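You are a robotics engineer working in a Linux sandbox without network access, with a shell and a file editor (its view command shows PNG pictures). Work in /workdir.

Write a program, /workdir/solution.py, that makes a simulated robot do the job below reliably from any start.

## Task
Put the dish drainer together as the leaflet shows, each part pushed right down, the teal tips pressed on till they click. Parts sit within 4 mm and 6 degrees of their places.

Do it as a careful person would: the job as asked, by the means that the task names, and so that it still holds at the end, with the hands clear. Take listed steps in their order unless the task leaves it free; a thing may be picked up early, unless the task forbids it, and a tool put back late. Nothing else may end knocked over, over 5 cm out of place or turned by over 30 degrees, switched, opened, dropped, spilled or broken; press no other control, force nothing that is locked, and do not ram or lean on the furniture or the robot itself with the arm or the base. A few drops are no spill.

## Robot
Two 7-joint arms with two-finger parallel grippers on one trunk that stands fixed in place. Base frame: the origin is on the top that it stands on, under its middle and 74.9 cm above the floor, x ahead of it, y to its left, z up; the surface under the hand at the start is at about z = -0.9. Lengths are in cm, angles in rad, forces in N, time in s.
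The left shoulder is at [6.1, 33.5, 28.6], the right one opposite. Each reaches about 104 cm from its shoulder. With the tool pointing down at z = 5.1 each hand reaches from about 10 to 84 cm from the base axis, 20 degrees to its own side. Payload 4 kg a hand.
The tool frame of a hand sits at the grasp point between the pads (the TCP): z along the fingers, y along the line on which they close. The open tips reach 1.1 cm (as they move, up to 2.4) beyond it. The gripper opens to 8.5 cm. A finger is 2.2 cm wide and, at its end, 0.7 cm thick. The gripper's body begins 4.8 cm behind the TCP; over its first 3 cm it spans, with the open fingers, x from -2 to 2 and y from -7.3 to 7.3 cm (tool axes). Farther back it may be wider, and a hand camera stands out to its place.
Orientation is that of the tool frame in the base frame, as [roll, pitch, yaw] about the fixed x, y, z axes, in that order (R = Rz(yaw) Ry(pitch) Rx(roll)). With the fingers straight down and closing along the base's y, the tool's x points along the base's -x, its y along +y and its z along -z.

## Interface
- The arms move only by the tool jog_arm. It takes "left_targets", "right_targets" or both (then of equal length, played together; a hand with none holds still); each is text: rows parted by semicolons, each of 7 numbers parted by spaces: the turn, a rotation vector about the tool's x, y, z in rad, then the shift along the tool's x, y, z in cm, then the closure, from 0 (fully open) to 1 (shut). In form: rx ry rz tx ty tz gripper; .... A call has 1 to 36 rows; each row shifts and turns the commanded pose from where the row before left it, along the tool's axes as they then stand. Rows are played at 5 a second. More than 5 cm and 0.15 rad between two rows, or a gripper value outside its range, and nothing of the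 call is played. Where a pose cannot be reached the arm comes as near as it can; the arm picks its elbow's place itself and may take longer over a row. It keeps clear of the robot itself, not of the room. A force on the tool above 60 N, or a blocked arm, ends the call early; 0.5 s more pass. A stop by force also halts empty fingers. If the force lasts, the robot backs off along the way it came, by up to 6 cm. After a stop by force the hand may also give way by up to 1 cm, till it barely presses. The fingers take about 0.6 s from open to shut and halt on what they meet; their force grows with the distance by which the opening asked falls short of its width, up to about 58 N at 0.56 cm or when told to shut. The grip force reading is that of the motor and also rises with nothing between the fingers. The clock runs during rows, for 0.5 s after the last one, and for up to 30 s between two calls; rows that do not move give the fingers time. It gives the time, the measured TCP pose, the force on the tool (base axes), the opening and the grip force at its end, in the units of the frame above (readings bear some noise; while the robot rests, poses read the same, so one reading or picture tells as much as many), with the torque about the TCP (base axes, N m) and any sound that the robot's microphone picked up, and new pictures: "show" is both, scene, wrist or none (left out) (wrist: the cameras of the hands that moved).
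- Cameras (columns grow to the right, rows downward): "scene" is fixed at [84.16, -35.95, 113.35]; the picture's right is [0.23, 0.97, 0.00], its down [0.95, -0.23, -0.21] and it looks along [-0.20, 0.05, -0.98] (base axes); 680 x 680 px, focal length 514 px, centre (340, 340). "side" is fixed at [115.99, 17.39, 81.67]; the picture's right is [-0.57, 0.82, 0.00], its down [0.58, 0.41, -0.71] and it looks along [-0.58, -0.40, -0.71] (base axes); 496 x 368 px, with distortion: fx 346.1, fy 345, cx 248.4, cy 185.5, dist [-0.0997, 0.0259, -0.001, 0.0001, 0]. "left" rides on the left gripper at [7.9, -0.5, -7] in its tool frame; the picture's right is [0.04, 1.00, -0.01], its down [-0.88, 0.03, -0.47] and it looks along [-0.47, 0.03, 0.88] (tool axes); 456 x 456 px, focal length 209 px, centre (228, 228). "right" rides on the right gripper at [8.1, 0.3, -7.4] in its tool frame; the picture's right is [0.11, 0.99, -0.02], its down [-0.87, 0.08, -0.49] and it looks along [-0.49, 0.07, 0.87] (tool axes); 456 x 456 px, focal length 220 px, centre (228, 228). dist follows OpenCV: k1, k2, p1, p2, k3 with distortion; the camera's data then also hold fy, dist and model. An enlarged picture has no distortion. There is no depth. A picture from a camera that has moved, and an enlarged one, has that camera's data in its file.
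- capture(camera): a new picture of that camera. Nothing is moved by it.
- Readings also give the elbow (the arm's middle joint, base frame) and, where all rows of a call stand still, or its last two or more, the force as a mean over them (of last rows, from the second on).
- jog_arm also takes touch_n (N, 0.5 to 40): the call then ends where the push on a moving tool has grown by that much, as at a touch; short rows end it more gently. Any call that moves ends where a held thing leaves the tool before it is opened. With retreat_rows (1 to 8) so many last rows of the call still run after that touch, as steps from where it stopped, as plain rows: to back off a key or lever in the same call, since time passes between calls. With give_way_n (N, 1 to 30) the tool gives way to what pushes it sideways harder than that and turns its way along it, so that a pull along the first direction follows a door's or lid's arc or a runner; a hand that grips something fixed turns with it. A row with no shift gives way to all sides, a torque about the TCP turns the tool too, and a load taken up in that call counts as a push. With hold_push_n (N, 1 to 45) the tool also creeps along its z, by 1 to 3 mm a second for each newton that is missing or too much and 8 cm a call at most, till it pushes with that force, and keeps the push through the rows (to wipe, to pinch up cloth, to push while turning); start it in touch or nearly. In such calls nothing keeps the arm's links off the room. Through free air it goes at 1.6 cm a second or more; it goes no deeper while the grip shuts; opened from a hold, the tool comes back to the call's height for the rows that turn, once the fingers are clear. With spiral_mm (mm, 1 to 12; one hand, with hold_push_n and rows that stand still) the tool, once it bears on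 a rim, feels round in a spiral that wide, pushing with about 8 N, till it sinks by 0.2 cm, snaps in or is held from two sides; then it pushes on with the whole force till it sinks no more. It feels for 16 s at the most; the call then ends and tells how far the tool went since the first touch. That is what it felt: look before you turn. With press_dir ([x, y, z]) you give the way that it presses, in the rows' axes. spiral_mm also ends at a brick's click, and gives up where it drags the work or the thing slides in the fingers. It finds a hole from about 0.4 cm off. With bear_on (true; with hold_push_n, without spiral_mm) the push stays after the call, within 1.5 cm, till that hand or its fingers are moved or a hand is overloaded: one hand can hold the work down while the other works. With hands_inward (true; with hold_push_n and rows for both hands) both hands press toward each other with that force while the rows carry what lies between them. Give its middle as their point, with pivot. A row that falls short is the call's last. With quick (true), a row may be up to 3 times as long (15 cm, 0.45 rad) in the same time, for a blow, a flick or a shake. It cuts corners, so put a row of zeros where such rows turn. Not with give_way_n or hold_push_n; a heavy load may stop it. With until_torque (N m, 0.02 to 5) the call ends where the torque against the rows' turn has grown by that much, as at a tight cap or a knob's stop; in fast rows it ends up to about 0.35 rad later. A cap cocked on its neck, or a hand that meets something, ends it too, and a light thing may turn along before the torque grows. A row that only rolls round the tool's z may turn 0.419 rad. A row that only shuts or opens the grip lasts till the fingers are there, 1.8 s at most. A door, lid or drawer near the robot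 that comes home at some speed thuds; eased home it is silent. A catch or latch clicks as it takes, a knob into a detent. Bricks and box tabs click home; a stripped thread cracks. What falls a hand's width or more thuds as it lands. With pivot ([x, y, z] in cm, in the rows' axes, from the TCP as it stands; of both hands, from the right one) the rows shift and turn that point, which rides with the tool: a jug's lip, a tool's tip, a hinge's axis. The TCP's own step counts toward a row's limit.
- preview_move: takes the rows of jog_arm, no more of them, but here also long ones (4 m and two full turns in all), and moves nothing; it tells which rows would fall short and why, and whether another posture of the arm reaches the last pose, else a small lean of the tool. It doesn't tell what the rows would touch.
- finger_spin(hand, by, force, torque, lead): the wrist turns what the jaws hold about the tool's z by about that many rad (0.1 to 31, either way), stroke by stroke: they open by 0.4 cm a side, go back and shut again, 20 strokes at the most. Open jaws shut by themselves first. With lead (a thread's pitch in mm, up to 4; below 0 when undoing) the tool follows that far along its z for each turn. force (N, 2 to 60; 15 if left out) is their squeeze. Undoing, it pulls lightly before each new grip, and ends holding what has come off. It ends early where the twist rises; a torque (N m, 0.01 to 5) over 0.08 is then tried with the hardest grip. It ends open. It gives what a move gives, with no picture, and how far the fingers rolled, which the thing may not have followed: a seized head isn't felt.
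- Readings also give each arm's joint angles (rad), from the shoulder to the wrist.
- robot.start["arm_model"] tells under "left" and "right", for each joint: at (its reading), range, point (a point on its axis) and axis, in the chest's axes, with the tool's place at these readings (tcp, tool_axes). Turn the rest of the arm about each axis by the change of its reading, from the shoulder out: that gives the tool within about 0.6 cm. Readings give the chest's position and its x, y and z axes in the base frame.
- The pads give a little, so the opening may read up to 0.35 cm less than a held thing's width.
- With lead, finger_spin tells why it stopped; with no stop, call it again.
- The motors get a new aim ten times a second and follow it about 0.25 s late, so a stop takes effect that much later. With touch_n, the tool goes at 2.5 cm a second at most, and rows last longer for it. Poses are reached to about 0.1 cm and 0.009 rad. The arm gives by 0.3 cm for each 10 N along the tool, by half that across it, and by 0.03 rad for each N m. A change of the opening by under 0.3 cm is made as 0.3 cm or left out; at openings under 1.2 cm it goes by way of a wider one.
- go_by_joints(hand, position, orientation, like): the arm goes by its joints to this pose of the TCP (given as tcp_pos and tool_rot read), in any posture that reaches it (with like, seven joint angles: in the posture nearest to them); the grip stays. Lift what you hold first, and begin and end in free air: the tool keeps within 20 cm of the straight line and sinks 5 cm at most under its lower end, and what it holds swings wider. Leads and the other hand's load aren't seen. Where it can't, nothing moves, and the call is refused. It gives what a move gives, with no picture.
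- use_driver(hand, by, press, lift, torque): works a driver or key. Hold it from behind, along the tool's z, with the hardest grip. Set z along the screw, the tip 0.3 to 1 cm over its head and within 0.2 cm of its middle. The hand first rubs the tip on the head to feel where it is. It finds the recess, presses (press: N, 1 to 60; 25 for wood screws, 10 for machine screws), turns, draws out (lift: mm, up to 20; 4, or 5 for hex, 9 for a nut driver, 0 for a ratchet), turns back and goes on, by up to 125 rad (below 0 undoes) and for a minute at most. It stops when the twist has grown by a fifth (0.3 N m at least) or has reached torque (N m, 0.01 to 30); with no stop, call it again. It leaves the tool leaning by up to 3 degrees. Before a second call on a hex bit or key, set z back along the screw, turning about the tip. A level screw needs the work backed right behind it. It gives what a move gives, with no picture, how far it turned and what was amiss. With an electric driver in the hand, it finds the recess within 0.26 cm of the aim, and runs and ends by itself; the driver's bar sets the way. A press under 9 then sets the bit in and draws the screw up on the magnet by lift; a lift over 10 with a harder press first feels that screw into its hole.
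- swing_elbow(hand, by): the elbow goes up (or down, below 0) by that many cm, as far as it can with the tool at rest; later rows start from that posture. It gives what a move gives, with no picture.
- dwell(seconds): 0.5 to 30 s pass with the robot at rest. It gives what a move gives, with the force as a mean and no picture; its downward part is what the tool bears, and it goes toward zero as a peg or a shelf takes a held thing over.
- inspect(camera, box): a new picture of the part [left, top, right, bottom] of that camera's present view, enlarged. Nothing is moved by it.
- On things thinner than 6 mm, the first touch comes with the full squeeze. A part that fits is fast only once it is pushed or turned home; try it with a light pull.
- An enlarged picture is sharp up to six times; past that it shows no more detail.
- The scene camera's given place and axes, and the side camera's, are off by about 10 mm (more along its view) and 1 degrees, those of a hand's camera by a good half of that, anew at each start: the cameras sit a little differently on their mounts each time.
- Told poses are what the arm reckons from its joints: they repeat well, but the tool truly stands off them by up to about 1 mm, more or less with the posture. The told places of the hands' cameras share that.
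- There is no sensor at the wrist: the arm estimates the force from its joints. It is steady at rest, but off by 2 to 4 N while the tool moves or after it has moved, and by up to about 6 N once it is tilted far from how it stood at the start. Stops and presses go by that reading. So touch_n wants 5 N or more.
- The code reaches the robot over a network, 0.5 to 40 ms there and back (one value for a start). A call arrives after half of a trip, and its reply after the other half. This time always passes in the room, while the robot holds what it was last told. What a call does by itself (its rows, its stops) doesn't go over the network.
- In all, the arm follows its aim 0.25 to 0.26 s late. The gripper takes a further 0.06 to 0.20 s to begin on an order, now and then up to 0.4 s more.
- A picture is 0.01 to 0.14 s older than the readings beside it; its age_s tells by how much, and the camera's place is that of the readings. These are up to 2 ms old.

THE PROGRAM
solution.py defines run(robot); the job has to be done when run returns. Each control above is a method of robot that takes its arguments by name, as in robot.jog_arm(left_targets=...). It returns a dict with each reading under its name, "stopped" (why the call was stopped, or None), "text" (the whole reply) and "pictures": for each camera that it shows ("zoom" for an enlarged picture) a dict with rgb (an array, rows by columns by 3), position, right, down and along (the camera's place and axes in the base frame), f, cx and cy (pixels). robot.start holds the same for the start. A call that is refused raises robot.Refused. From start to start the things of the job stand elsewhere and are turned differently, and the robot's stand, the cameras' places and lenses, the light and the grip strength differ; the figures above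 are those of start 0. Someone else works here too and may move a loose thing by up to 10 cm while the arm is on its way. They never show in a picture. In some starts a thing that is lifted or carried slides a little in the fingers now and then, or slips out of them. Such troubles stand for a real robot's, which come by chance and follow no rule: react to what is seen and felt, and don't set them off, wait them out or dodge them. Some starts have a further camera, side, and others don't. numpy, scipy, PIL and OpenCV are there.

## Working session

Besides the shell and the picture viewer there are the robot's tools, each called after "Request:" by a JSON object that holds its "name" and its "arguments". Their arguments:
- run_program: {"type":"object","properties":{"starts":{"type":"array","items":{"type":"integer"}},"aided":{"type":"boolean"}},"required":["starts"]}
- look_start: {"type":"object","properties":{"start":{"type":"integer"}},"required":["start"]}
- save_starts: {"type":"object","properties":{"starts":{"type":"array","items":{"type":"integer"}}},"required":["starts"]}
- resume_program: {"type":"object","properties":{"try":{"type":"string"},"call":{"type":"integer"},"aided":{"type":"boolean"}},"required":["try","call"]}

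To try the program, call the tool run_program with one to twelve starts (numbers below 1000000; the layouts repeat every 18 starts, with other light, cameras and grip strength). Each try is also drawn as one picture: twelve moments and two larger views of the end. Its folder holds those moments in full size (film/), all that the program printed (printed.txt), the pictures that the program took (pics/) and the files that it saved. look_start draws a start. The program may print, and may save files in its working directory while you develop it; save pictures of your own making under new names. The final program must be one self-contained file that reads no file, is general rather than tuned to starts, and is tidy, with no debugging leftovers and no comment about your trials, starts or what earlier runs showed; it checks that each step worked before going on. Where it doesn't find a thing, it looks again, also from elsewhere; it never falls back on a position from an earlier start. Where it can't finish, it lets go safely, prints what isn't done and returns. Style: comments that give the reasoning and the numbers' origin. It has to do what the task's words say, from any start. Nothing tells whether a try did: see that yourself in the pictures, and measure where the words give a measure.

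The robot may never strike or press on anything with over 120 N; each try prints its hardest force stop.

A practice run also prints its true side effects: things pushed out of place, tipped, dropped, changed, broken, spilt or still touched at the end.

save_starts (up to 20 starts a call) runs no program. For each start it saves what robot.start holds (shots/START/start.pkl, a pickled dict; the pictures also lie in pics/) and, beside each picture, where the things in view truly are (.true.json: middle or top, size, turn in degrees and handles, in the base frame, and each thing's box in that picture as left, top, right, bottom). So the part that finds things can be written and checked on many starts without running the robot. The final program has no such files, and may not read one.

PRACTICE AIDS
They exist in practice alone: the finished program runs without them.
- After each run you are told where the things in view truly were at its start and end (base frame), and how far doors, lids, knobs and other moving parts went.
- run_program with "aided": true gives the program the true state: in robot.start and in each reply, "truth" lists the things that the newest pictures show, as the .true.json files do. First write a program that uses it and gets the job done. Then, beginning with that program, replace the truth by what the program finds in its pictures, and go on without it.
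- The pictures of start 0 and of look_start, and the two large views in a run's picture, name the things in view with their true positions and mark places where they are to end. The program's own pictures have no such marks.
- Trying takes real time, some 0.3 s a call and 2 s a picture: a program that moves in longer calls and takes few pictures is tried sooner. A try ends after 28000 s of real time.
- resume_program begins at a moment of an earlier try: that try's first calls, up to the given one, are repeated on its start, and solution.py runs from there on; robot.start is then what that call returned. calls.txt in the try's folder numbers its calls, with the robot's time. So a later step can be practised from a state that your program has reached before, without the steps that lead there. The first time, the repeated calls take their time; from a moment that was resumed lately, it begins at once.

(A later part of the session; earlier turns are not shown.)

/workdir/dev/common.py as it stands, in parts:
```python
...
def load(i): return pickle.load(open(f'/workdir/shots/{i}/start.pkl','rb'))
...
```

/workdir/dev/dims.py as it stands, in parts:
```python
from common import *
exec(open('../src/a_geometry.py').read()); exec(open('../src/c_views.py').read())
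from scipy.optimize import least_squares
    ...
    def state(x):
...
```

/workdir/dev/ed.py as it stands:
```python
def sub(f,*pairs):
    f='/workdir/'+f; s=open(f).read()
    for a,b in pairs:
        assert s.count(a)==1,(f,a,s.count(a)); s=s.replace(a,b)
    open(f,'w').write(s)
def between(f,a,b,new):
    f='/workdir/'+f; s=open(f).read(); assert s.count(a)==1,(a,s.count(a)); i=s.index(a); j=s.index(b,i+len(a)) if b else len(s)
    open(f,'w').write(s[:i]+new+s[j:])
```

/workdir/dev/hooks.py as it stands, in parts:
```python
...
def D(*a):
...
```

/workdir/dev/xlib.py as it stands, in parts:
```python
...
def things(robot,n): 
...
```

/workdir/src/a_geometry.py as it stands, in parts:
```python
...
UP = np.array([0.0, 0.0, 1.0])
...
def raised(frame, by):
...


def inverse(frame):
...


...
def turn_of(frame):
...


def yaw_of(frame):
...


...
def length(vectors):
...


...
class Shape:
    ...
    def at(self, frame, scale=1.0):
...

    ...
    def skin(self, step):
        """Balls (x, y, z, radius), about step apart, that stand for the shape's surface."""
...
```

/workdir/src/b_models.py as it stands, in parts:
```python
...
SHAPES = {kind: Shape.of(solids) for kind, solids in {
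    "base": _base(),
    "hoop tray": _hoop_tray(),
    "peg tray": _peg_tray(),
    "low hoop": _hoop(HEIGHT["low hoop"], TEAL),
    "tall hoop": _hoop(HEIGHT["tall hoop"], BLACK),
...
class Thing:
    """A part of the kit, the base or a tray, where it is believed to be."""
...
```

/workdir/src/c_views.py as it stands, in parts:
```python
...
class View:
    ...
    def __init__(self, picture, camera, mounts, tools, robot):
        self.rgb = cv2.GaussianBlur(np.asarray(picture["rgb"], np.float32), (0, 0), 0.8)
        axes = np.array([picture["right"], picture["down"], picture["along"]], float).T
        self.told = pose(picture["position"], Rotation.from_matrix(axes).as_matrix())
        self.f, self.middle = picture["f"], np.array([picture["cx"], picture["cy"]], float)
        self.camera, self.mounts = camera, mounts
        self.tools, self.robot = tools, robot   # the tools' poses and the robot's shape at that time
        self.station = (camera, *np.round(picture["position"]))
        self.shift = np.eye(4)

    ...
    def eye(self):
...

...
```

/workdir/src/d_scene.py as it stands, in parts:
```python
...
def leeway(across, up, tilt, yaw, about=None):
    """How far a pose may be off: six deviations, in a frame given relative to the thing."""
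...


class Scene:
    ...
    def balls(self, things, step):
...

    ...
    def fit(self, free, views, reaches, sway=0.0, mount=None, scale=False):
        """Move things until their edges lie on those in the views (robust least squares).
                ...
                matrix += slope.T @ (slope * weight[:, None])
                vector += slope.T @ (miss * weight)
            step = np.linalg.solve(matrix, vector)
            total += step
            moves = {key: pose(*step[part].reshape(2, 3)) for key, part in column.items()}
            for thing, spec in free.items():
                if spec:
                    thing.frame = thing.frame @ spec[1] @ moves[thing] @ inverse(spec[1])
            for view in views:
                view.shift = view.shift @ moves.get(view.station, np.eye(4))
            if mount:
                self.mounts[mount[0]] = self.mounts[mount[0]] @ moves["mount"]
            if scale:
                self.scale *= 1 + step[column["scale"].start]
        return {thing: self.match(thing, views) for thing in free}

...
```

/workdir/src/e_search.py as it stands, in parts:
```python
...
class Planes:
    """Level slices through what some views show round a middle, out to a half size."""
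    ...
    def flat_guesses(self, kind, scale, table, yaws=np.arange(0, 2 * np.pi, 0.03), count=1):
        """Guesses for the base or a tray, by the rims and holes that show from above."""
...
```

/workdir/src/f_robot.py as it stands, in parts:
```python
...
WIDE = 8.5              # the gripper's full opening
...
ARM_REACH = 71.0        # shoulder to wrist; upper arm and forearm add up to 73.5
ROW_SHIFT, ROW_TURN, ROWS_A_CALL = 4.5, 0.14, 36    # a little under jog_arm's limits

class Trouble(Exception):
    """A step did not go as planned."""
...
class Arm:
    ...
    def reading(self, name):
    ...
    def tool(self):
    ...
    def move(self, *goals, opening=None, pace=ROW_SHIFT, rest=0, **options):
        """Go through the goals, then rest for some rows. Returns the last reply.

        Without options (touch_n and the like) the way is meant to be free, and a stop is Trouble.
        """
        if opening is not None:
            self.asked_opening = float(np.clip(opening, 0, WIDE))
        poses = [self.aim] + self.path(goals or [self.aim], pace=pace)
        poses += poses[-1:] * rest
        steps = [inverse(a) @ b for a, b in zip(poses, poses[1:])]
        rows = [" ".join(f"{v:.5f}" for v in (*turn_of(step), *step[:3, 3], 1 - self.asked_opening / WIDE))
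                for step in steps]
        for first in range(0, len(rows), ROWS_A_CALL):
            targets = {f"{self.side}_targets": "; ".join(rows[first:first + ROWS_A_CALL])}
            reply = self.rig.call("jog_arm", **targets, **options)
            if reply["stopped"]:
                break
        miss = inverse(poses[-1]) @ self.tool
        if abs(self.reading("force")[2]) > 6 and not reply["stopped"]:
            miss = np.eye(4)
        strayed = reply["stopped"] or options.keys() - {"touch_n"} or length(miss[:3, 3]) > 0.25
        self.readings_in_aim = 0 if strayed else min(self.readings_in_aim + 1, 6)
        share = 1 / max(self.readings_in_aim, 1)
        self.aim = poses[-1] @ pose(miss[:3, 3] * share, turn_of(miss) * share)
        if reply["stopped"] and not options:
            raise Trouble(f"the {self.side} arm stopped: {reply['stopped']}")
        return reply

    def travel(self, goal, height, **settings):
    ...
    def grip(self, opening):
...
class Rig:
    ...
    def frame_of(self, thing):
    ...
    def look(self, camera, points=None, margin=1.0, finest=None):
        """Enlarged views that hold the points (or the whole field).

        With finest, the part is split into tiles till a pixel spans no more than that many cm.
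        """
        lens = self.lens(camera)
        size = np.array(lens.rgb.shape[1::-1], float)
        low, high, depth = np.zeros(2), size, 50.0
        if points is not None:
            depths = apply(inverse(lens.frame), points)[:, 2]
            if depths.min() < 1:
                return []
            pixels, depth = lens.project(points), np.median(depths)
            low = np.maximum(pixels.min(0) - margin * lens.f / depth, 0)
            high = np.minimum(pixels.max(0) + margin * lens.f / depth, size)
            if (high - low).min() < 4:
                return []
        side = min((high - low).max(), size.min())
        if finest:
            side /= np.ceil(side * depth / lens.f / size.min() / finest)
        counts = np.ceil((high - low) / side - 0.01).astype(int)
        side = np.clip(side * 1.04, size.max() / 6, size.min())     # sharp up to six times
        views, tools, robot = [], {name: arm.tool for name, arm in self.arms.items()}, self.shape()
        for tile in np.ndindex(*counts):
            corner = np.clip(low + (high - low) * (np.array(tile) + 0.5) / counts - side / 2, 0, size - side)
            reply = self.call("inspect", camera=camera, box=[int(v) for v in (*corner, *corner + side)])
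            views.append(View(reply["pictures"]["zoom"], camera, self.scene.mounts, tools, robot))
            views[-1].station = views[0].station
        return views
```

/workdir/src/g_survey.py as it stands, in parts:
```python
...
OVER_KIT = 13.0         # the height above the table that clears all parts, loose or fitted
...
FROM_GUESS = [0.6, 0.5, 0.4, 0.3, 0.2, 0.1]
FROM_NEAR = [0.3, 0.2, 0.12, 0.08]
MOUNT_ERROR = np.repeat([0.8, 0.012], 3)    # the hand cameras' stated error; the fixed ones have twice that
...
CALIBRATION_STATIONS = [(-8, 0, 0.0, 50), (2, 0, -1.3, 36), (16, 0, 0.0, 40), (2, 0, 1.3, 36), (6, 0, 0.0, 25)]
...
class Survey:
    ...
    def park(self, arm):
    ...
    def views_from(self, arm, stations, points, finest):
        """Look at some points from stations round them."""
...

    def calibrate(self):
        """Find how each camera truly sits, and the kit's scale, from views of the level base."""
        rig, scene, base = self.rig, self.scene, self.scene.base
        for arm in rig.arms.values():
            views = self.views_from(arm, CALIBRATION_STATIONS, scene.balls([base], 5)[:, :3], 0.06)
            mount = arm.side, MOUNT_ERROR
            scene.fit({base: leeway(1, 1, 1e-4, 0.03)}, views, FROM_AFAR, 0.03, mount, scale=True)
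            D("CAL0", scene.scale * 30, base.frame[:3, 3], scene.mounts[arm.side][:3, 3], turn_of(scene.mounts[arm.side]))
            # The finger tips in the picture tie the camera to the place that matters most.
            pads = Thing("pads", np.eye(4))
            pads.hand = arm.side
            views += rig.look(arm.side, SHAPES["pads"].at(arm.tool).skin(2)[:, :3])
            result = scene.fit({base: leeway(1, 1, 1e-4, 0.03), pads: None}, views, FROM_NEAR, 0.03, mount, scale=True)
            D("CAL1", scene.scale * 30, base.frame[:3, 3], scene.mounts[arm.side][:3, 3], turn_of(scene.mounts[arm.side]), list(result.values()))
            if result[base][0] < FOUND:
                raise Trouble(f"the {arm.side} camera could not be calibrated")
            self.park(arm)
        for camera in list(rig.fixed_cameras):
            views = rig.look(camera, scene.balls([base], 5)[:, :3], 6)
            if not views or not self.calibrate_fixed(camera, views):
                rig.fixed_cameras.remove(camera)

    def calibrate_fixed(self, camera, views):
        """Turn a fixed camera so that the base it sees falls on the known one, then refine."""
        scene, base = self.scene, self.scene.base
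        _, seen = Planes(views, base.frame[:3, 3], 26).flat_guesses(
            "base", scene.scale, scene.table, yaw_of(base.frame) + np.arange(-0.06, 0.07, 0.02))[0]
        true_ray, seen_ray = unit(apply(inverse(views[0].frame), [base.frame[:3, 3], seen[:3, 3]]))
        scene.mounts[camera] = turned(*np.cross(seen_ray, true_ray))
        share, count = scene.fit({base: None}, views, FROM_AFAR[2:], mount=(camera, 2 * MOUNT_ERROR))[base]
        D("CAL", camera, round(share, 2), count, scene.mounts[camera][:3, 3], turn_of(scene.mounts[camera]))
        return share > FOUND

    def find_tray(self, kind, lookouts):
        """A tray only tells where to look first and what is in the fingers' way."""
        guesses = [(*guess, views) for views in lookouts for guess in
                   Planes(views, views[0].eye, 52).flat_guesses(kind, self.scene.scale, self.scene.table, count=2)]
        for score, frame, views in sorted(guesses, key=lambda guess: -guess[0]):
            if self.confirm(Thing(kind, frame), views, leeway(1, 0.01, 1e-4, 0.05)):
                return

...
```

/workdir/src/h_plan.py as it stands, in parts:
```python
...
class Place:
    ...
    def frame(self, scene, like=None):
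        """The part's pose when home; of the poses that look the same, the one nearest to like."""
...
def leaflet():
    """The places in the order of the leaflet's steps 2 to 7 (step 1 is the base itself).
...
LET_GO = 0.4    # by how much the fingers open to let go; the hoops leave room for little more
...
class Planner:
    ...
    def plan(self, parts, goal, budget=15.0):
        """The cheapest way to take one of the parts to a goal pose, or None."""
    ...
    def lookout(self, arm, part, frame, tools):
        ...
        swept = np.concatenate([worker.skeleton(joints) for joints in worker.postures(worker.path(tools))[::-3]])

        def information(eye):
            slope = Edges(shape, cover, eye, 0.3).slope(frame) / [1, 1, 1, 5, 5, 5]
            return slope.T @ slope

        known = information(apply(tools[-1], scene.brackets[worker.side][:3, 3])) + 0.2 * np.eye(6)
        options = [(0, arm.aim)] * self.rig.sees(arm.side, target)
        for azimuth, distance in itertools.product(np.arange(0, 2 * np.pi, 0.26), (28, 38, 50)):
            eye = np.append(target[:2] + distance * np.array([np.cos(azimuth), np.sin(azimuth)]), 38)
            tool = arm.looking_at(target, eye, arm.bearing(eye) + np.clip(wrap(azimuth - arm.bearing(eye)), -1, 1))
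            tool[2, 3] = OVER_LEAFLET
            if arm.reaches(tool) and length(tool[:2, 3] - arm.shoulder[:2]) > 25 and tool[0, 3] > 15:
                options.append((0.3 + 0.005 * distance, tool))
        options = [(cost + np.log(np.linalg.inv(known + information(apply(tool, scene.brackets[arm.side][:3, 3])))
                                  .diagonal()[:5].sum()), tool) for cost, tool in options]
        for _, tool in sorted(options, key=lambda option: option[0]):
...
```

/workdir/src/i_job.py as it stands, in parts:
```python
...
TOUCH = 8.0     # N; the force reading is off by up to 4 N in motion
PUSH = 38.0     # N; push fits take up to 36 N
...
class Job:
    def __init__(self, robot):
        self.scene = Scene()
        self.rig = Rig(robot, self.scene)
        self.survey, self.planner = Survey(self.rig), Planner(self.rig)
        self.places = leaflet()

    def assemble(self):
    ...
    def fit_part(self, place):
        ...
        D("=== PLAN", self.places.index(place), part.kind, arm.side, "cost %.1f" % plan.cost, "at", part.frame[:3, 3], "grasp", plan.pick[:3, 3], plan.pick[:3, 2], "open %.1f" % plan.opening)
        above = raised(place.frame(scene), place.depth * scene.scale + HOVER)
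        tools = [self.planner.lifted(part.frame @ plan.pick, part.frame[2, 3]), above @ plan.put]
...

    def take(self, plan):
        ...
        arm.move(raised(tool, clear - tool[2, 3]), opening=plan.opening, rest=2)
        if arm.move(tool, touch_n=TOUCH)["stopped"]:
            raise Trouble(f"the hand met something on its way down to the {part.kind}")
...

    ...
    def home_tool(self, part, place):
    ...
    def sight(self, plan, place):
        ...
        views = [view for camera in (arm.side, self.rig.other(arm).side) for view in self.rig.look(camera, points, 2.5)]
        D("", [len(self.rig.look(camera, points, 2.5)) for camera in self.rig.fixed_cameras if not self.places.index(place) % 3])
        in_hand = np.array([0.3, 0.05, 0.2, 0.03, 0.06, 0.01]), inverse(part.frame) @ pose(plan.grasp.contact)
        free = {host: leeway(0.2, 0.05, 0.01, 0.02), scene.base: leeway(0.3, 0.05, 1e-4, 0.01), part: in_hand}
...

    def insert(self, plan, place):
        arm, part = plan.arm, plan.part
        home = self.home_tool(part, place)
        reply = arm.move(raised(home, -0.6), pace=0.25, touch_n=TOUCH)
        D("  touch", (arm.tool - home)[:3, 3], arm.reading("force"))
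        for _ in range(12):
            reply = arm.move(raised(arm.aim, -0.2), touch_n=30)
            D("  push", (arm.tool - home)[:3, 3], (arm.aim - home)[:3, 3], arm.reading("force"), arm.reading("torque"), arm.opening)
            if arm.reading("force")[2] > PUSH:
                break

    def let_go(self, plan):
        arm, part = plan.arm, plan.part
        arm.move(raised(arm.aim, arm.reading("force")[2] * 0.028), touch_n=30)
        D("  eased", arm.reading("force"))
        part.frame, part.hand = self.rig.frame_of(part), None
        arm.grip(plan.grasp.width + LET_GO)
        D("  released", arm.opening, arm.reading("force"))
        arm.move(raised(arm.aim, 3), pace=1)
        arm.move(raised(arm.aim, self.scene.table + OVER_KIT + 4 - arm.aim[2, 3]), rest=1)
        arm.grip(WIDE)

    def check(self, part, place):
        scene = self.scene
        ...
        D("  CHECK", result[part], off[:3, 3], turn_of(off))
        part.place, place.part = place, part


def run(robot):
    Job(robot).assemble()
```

View /tmp/m.png

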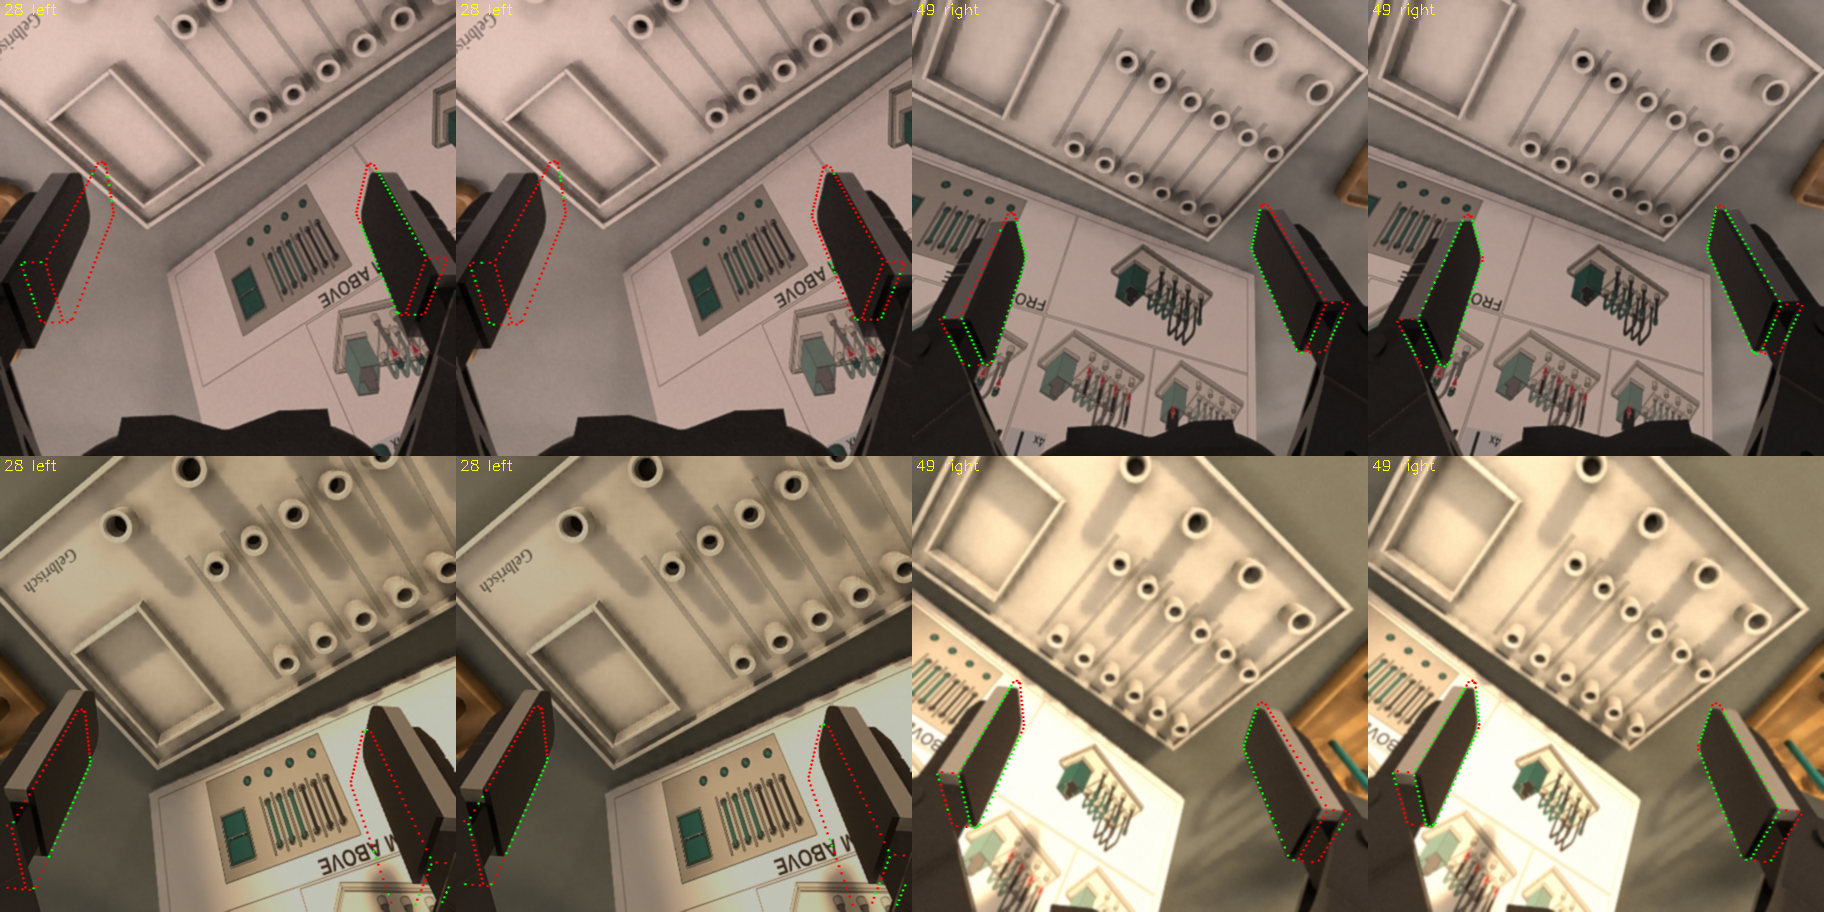

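```bash
cd /workdir/dev && python3 - <<'EOF'
from ed import *
sub('src/c_views.py',('''        self.station = (camera, *np.round(picture["position"]))
        self.shift = np.eye(4)''','''        self.station = None     # pictures taken from one spot share it, and a small shift of their own
        self.shift = np.eye(4)'''))
sub('src/f_robot.py',('''            views[-1].station = views[0].station
        return views''','''        for view in views:
            view.station = camera, self.state["t"]
        return views'''),
('''        if abs(self.reading("force")[2]) > 6 and not reply["stopped"]:
            miss = np.eye(4)
''',''),
('''        if reply["stopped"] and not options:
            raise Trouble(f"the {self.side} arm stopped: {reply['stopped']}")
        return reply
''','''        if not options and (reply["stopped"] or length(miss[:3, 3]) > 1):
            raise Trouble(f"the {self.side} arm did not get there: {reply['stopped'] or 'out of reach'}")
        return reply

    def lower(self, goal, pace=0.5):
        """Go down to a goal or to a touch. Returns by how much the tool stays short.

        Friction in the joints can pass for a touch, so only a second stop at the same height counts.
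        """
        short = np.inf
        while self.move(goal, pace=pace, touch_n=TOUCH)["stopped"]:
            before, short = short, self.tool[2, 3] - goal[2, 3]
            if short > before - 0.15 or short < 0.1:
                return min(short, before)
        return self.tool[2, 3] - goal[2, 3]

    def press(self, force, **options):
        """Push straight down with a force for a second."""
        return self.move(rest=5, hold_push_n=force, press_dir=(-UP @ self.aim[:3, :3]).tolist(), **options)
'''),
('''ROW_SHIFT, ROW_TURN, ROWS_A_CALL =''','''TOUCH = 9.0             # N; the force reading is off by up to 4 N either way in motion
ROW_SHIFT, ROW_TURN, ROWS_A_CALL ='''))
between('src/g_survey.py','    def calibrate(self):','    def find_tray(','''    def calibrate(self):
        """Find how each camera truly sits, and the kit's scale, from views of the level base."""
        rig, scene, base = self.rig, self.scene, self.scene.base
        for arm in rig.arms.values():
            views = self.views_from(arm, CALIBRATION_STATIONS, scene.balls([base], 5)[:, :3], 0.06)
            stations = [list(group) for _, group in itertools.groupby(views, lambda view: view.station)]
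            views = [view for station in stations if self.lock_on(station) for view in station]
            free, mount = {base: leeway(2, 2, 1e-4, 0.05)}, (arm.side, MOUNT_ERROR)
            scene.fit(free, views, FROM_NEAR[2:], 0.03, mount, scale=True)
            D("CAL0", scene.scale * 30, base.frame[:3, 3], scene.mounts[arm.side][:3, 3], turn_of(scene.mounts[arm.side]))
            # The finger tips in the picture tie the camera to the place that matters most.
            pads = Thing("pads", np.eye(4))
            pads.hand = arm.side
            views += rig.look(arm.side, SHAPES["pads"].at(arm.tool).skin(2)[:, :3])
            result = scene.fit(free | {pads: None}, views, FROM_NEAR, 0.03, mount, scale=True)
            D("CAL1", scene.scale * 30, base.frame[:3, 3], scene.mounts[arm.side][:3, 3], turn_of(scene.mounts[arm.side]), np.array(list(result.values()))[:, 0], len(views))
            if result[base][0] < 0.7:
                raise Trouble(f"the {arm.side} camera could not be calibrated")
            self.park(arm)

    def lock_on(self, views):
        """Turn and shift a camera station until the base that it sees falls on the known one."""
        scene, base = self.scene, self.scene.base
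        yaws = yaw_of(base.frame) + np.arange(-0.06, 0.07, 0.02)
        planes = Planes(views, base.frame[:3, 3], 24)
        _, seen = max((planes.flat_guesses("base", scene.scale, scene.table + step, yaws)[0] for step in (-1.5, 0, 1.5)),
                      key=lambda guess: guess[0])
        seen = Thing("base", seen)
        scene.things.remove(base)
        share, _ = scene.fit({seen: leeway(1, 1, 0.02, 0.05)}, views, FROM_GUESS)[seen]
        scene.things.append(base)
        for view in views:
            view.shift = inverse(view.frame) @ base.frame @ inverse(seen.frame) @ view.frame
        D("lock", round(share, 2), views[0].shift[:3, 3])
        return share > 0.7

''')
between('src/i_job.py','TOUCH = ','PUSH = ','')
between('src/i_job.py','    def insert(self','    def check(self','''    def insert(self, plan, place):
        arm, part = plan.arm, plan.part
        home = self.home_tool(part, place)
        short = arm.lower(home, 0.3)
        D("  touch %.2f" % short, (arm.tool - home)[:3, 3], arm.reading("force"))
        if short > place.depth * self.scene.scale - 0.25:
            reply = arm.press(12, spiral_mm=3)
            D("  SPIRAL", (arm.tool - home)[:3, 3], arm.reading("force"))
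        for force in (20, PUSH):
            reply = arm.press(force)
            D("  push", force, (arm.tool - home)[:3, 3], arm.reading("force"), arm.opening)

    def let_go(self, plan):
        arm, part = plan.arm, plan.part
        part.frame, part.hand = self.rig.frame_of(part), None
        arm.grip(plan.grasp.width + LET_GO)
        D("  released", arm.opening, arm.reading("force"))
        arm.move(raised(arm.aim, 3), pace=1)
        arm.move(raised(arm.aim, self.scene.table + OVER_KIT + 4 - arm.aim[2, 3]), rest=1)
        arm.grip(WIDE)

''')
sub('src/i_job.py',('''        if arm.move(tool, touch_n=TOUCH)["stopped"]:''','''        if arm.lower(tool) > 0.25:'''),
('''        D("", [len(self.rig.look(camera, points, 2.5)) for camera in self.rig.fixed_cameras if not self.places.index(place) % 3])
''','''        part.frame = inverse(plan.pick)
'''),
('''        above = raised(place.frame(scene), place''','''        if arm is not self.worker:
            self.survey.park(watcher)
            self.survey.park(arm)
            self.worker = arm
        above = raised(place.frame(scene), place'''),
('''        self.places = leaflet()
''','''        self.places, self.worker = leaflet(), None
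'''),
('''        part.place, place.part = place, part
''','''        part.place, place.part = place, part
        self.follow_base()

    def follow_base(self):
        for place in self.places:
            if place.part:
                place.part.frame = place.frame(self.scene)
'''))
sub('src/h_plan.py',('''itertools.product(np.arange(0, 2 * np.pi, 0.26), (28, 38, 50)):''','''itertools.product(np.sign(arm.shoulder[1]) * np.arange(0.5, 2.7, 0.21), (28, 38, 50)):'''))
EOF
cd .. && dev/build.sh && cat > dev/show.sh <<'EOF'
#!/bin/bash
grep -v -e ' guess' -e confirm -e 'touch; the comm' -e 'hand): the force on the tool changed' -e released /workdir/runs/$1/dev.txt | sed 's/np.float64//g; s/  */ /g; s/\[ /[/g; s/ \]/]/g; s/\b0\./\./g' | cut -c1-${2:-220}
EOF
chmod +x dev/show.sh
```

```text
(no output)
```

Request:
{"name": "run_program", "arguments": {"starts": [10,1]}}

```text
start 10: the program crashed; ended at 175 s after 141 calls; force stops 0; side effects: the hand isn't clear of dr hoop5; picture: runs/009_start10/film.png
truly, at the start (base frame, cm): drainer base middle [49.2, -2.9, 1.2], turned 88.0 degrees; tall black hoop middle [53.6, -42.0, 5.5], turned -97.0 degrees; tall black hoop middle [65.6, -37.7, 5.5], turned -123.0 degrees; tall black hoop middle [53.6, -34.6, 5.5], turned -66.0 degrees; low teal hoop middle [63.1, -31.2, 3.7], turned 92.0 degrees; low teal hoop middle [61.8, -27.2, 3.7], turned 102.0 degrees; low teal hoop middle [52.7, -28.4, 3.7], turned -59.0 degrees; black peg middle [68.1, 21.8, 5.0], turned 20.0 degrees; black peg middle [59.4, 21.5, 5.0], turned 163.0 degrees; black peg middle [56.5, 20.4, 5.0], turned -88.0 degrees; black peg middle [51.3, 20.7, 5.0], turned 129.0 degrees; cutlery holder middle [56.3, 32.9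, 4.5], turned 114.0 degrees; black divider middle [67.3, 32.8, 5.6], turned 87.0 degrees; teal tip middle [67.0, 27.6, 1.0], turned 149.0 degrees; teal tip middle [62.8, 24.6, 1.0], turned 19.0 degrees; teal tip middle [55.8, 26.0, 1.0], turned 82.0 degrees
truly, at the end (base frame, cm): drainer base middle [49.2, -3.0, 1.2], turned 88.0 degrees; tall black hoop middle [53.6, -42.0, 5.5], turned -97.0 degrees; tall black hoop middle [65.6, -37.7, 5.5], turned -123.0 degrees; tall black hoop middle [53.6, -34.6, 5.5], turned -66.0 degrees; low teal hoop middle [63.1, -31.2, 3.7], turned 92.0 degrees; low teal hoop middle [61.8, -27.2, 3.7], turned 102.0 degrees; low teal hoop middle [46.1, -1.6, 4.7], turned -92.0 degrees; black peg middle [68.1, 21.8, 5.0], turned 20.0 degrees; black peg middle [59.4, 21.5, 5.0], turned 163.0 degrees; black peg middle [56.5, 20.4, 5.0], turned -88.0 degrees; black peg middle [51.3, 20.7, 5.0], turned 129.0 degrees; cutlery holder middle [56.3, 32.9, 4.5], turned 114.0 degrees; black divider middle [67.3, 32.8, 5.6], turned 87.0 degrees; teal tip middle [67.0, 27.6, 1.0], turned 149.0 degrees; teal tip middle [62.8, 24.6, 1.0], turned 19.0 degrees; teal tip middle [55.8, 26.0, 1.0], turned 82.0 degrees
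Traceback (most recent call last):
  File "solution.py", line 1485, in run
    try: _run(robot)
         ~~~~^^^^^^^
  File "solution.py", line 1455, in run
    Job(robot).assemble()
    ~~~~~~~~~~~~~~~~~~~^^
  File "solution.py", line 1336, in assemble
    self.fit_part(place)
    ~~~~~~~~~~~~~^^^^^^^
  File "solution.py", line 1364, in fit_part
    self.let_go(plan)
    ~~~~~~~~~~~^^^^^^
  File "solution.py", line 1433, in let_go
    arm.move(raised(arm.aim, 3), pace=1)
    ~~~~~~~~^^^^^^^^^^^^^^^^^^^^^^^^^^^^
  File "solution.py", line 812, in move
    raise Trouble(f"the {self.side} arm did not get there: {reply['stopped'] or 'out of reach'}")
<run_path>.Trouble: the right arm did not get there: out of reach

start 1: the program crashed; ended at 173 s after 137 calls; force stops 0; side effects: the hand isn't clear of dr hoop4; picture: runs/009_start1/film.png
truly, at the start (base frame, cm): drainer base middle [49.9, -9.2, 0.7], turned 84.0 degrees; tall black hoop middle [54.6, -39.3, 4.9], turned -125.0 degrees; tall black hoop middle [65.3, -39.1, 4.9], turned 68.0 degrees; tall black hoop middle [56.3, -34.5, 4.9], turned 74.0 degrees; low teal hoop middle [68.8, -44.8, 3.1], turned -123.0 degrees; low teal hoop middle [57.5, -46.2, 3.1], turned -112.0 degrees; low teal hoop middle [65.9, -33.7, 3.1], turned -96.0 degrees; black peg middle [62.2, 26.1, 4.3], turned 38.0 degrees; black peg middle [59.1, 24.2, 4.3], turned 67.0 degrees; black peg middle [55.7, 21.4, 4.3], turned 22.0 degrees; black peg middle [51.6, 18.9, 4.3], turned -37.0 degrees; cutlery holder middle [48.4, 30.1, 3.9], turned -58.0 degrees; black divider middle [56.9, 34.9, 4.9], turned 124.0 degrees; teal tip middle [60.3, 30.9, 0.5], turned -141.0 degrees; teal tip middle [56.2, 27.2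, 0.5], turned -85.0 degrees; teal tip middle [53.7, 25.2, 0.5], turned 19.0 degrees
truly, at the end (base frame, cm): drainer base middle [49.8, -9.2, 0.7], turned 85.0 degrees; tall black hoop middle [54.6, -39.3, 4.9], turned -125.0 degrees; tall black hoop middle [65.3, -39.1, 4.9], turned 68.0 degrees; tall black hoop middle [56.3, -34.5, 4.9], turned 74.0 degrees; low teal hoop middle [68.8, -44.8, 3.1], turned -123.0 degrees; low teal hoop middle [46.9, -7.6, 4.0], turned -96.0 degrees; low teal hoop middle [65.9, -33.7, 3.1], turned -96.0 degrees; black peg middle [62.2, 26.1, 4.3], turned 38.0 degrees; black peg middle [59.1, 24.2, 4.3], turned 67.0 degrees; black peg middle [55.7, 21.4, 4.3], turned 22.0 degrees; black peg middle [51.6, 18.9, 4.3], turned -37.0 degrees; cutlery holder middle [48.4, 30.1, 3.9], turned -58.0 degrees; black divider middle [56.9, 34.9, 4.9], turned 124.0 degrees; teal tip middle [60.3, 30.9, 0.5], turned -141.0 degrees; teal tip middle [56.2, 27.2, 0.5], turned -85.0 degrees; teal tip middle [53.7, 25.2, 0.5], turned 19.0 degrees
Traceback (most recent call last):
  File "solution.py", line 1485, in run
    try: _run(robot)
         ~~~~^^^^^^^
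  File "solution.py", line 1455, in run
    Job(robot).assemble()
    ~~~~~~~~~~~~~~~~~~~^^
  File "solution.py", line 1336, in assemble
    self.fit_part(place)
    ~~~~~~~~~~~~~^^^^^^^
  File "solution.py", line 1364, in fit_part
    self.let_go(plan)
    ~~~~~~~~~~~^^^^^^
  File "solution.py", line 1433, in let_go
    arm.move(raised(arm.aim, 3), pace=1)
    ~~~~~~~~^^^^^^^^^^^^^^^^^^^^^^^^^^^^
  File "solution.py", line 812, in move
    raise Trouble(f"the {self.side} arm did not get there: {reply['stopped'] or 'out of reach'}")
<run_path>.Trouble: the right arm did not get there: out of reach
```

```bash
cd /workdir && dev/show.sh 009_start10 330 | grep -v lock; dev/show.sh 009_start1 330 | grep -v lock | tail -n +6; python3 -c "
import pickle
v,c=pickle.load(open('runs/009_start1/log.pkl','rb'))
for x in c[-5:]: print(x[2]['t'],x[2]['right_tcp_pos'],x[2]['right_force'])
print('\n'.join(l for l in c[-3][2]['text'].split('\n') if not l.startswith(('left','chest'))))
"
```

```text
 61.0 #38 CAL0 30.98980060709402 [49.205 -2.893 -.363] [-.185 .309 -.095] [-.003 -.017 .001]
 61.0 #39 CAL1 31.012730631572165 [49.242 -2.926 -.318] [-.204 .204 -.168] [-.006 -.017 -.001] [.974 .896] 21
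 87.9 #66 CAL0 31.057729048764177 [49.197 -2.828 -.438] [-.269 .08 .314] [-.012 .002 -.013]
 87.9 #67 CAL1 31.048478428114976 [49.228 -2.846 -.402] [-.221 .021 .28] [-.013 .002 -.014] [.968 .855] 21
 136.8 #119 === PLAN 0 low hoop right cost .1 at [52.723 -28.382 .013] grasp [. . 8.175] [-. -. -1.] open 2.4
 144.0 #120 lookout [56.579 23.08 32.]
 150.5 #123 pre-grasp .98 225 [-.01 -.036 -.] [.001 -.003 -.001]
 156.7 #126 gripped .8 of .83 86.5 [.4, -.8, 2.5] [.001 .024 .008]
 163.4 #132 sight base .92/1015 [.046 -.017 .039] [-. . .001]; low hoop .97/379 [.117 -.026 -.143] [.004 .004 -.002]; sway [.005 .074 .085]
 163.4 #132 miss [.115 .048 3.491] tilt .009 opening .8
 164.8 #135 sight base .92/970 [-.006 -.008 .018] [-. . .]; low hoop .97/379 [.1 -.043 -.152] [.005 .003 -.002]; sway [-.002 .091 .074]
 164.8 #135 miss [.035 -.002 2.382] tilt .002 opening .8
 168.4 #137 touch .12 [.02 -.003 .122] [.0, .6, 6.4]
 170.1 #138 push 20 [.05 .117 .002] [-3.9, -2.2, 20.7] .8
 171.8 #139 push 38.0 [.05 .297 -.038] [-9.1, -5.9, 38.5] .8
 174.9 #141 real 191 s; calls 144 s of which pictures 32 s (95)
 142.6 #119 lookout [57.415 17.802 32.]
 148.7 #122 pre-grasp 1.0 193 [-.018 .079 .007] [. .002 -.001]
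 155.5 #125 gripped .76 of .80 90.3 [-.7, -1.2, 1.7] [-.038 -.004 -.014]
 163.0 #131 sight base .99/1061 [.063 -.02 .046] [-. . -.]; low hoop .98/330 [.135 -.045 -.173] [.004 .006 -.002]; sway [.118 .108 -.011]
 163.0 #131 miss [-.012 .01 3.374] tilt .007 opening .76
 166.6 #133 touch .29 [-.006 .009 .289] [-1.9, -.2, 5.4]
 168.3 #134 push 20 [.024 .089 -.011] [-5.1, -3.8, 20.7] .76
 170.0 #135 push 38.0 [.034 .259 -.011] [-9.2, -5.3, 37.0] .76
 173.2 #137 real 189 s; calls 143 s of which pictures 32 s (93)
166.6 [47.78, -7.74, 8.67] [-1.9, -0.2, 5.4]
168.3 [47.81, -7.66, 8.37] [-5.1, -3.8, 20.7]
170.0 [47.82, -7.49, 8.37] [-9.2, -5.3, 37.0]
172.0 [47.75, -7.53, 8.34] [-1.3, -0.6, 0.1]
173.2 [47.81, -7.75, 9.4] [0.2, -0.8, 0.4]
t: 170.0
right_tcp_pos: [47.82, -7.49, 8.37]
right_tool_rot: [3.138, 0.0, -0.094]
right_force: [-9.2, -5.3, 37.0]
right_mean force: [-9.31, -5.95, 35.22]
right_torque: [0.08, -0.05, -0.06]
right_gripper_width: 0.76
right_finger_force: 90.6
right_joint angles: [0.284, 0.731, -0.421, 1.649, 0.377, 0.843, -0.958]
right_elbow: [32.99, -25.71, 60.1]
right joints allow a turn about the tool's z of: [3.316, -4.712]
```

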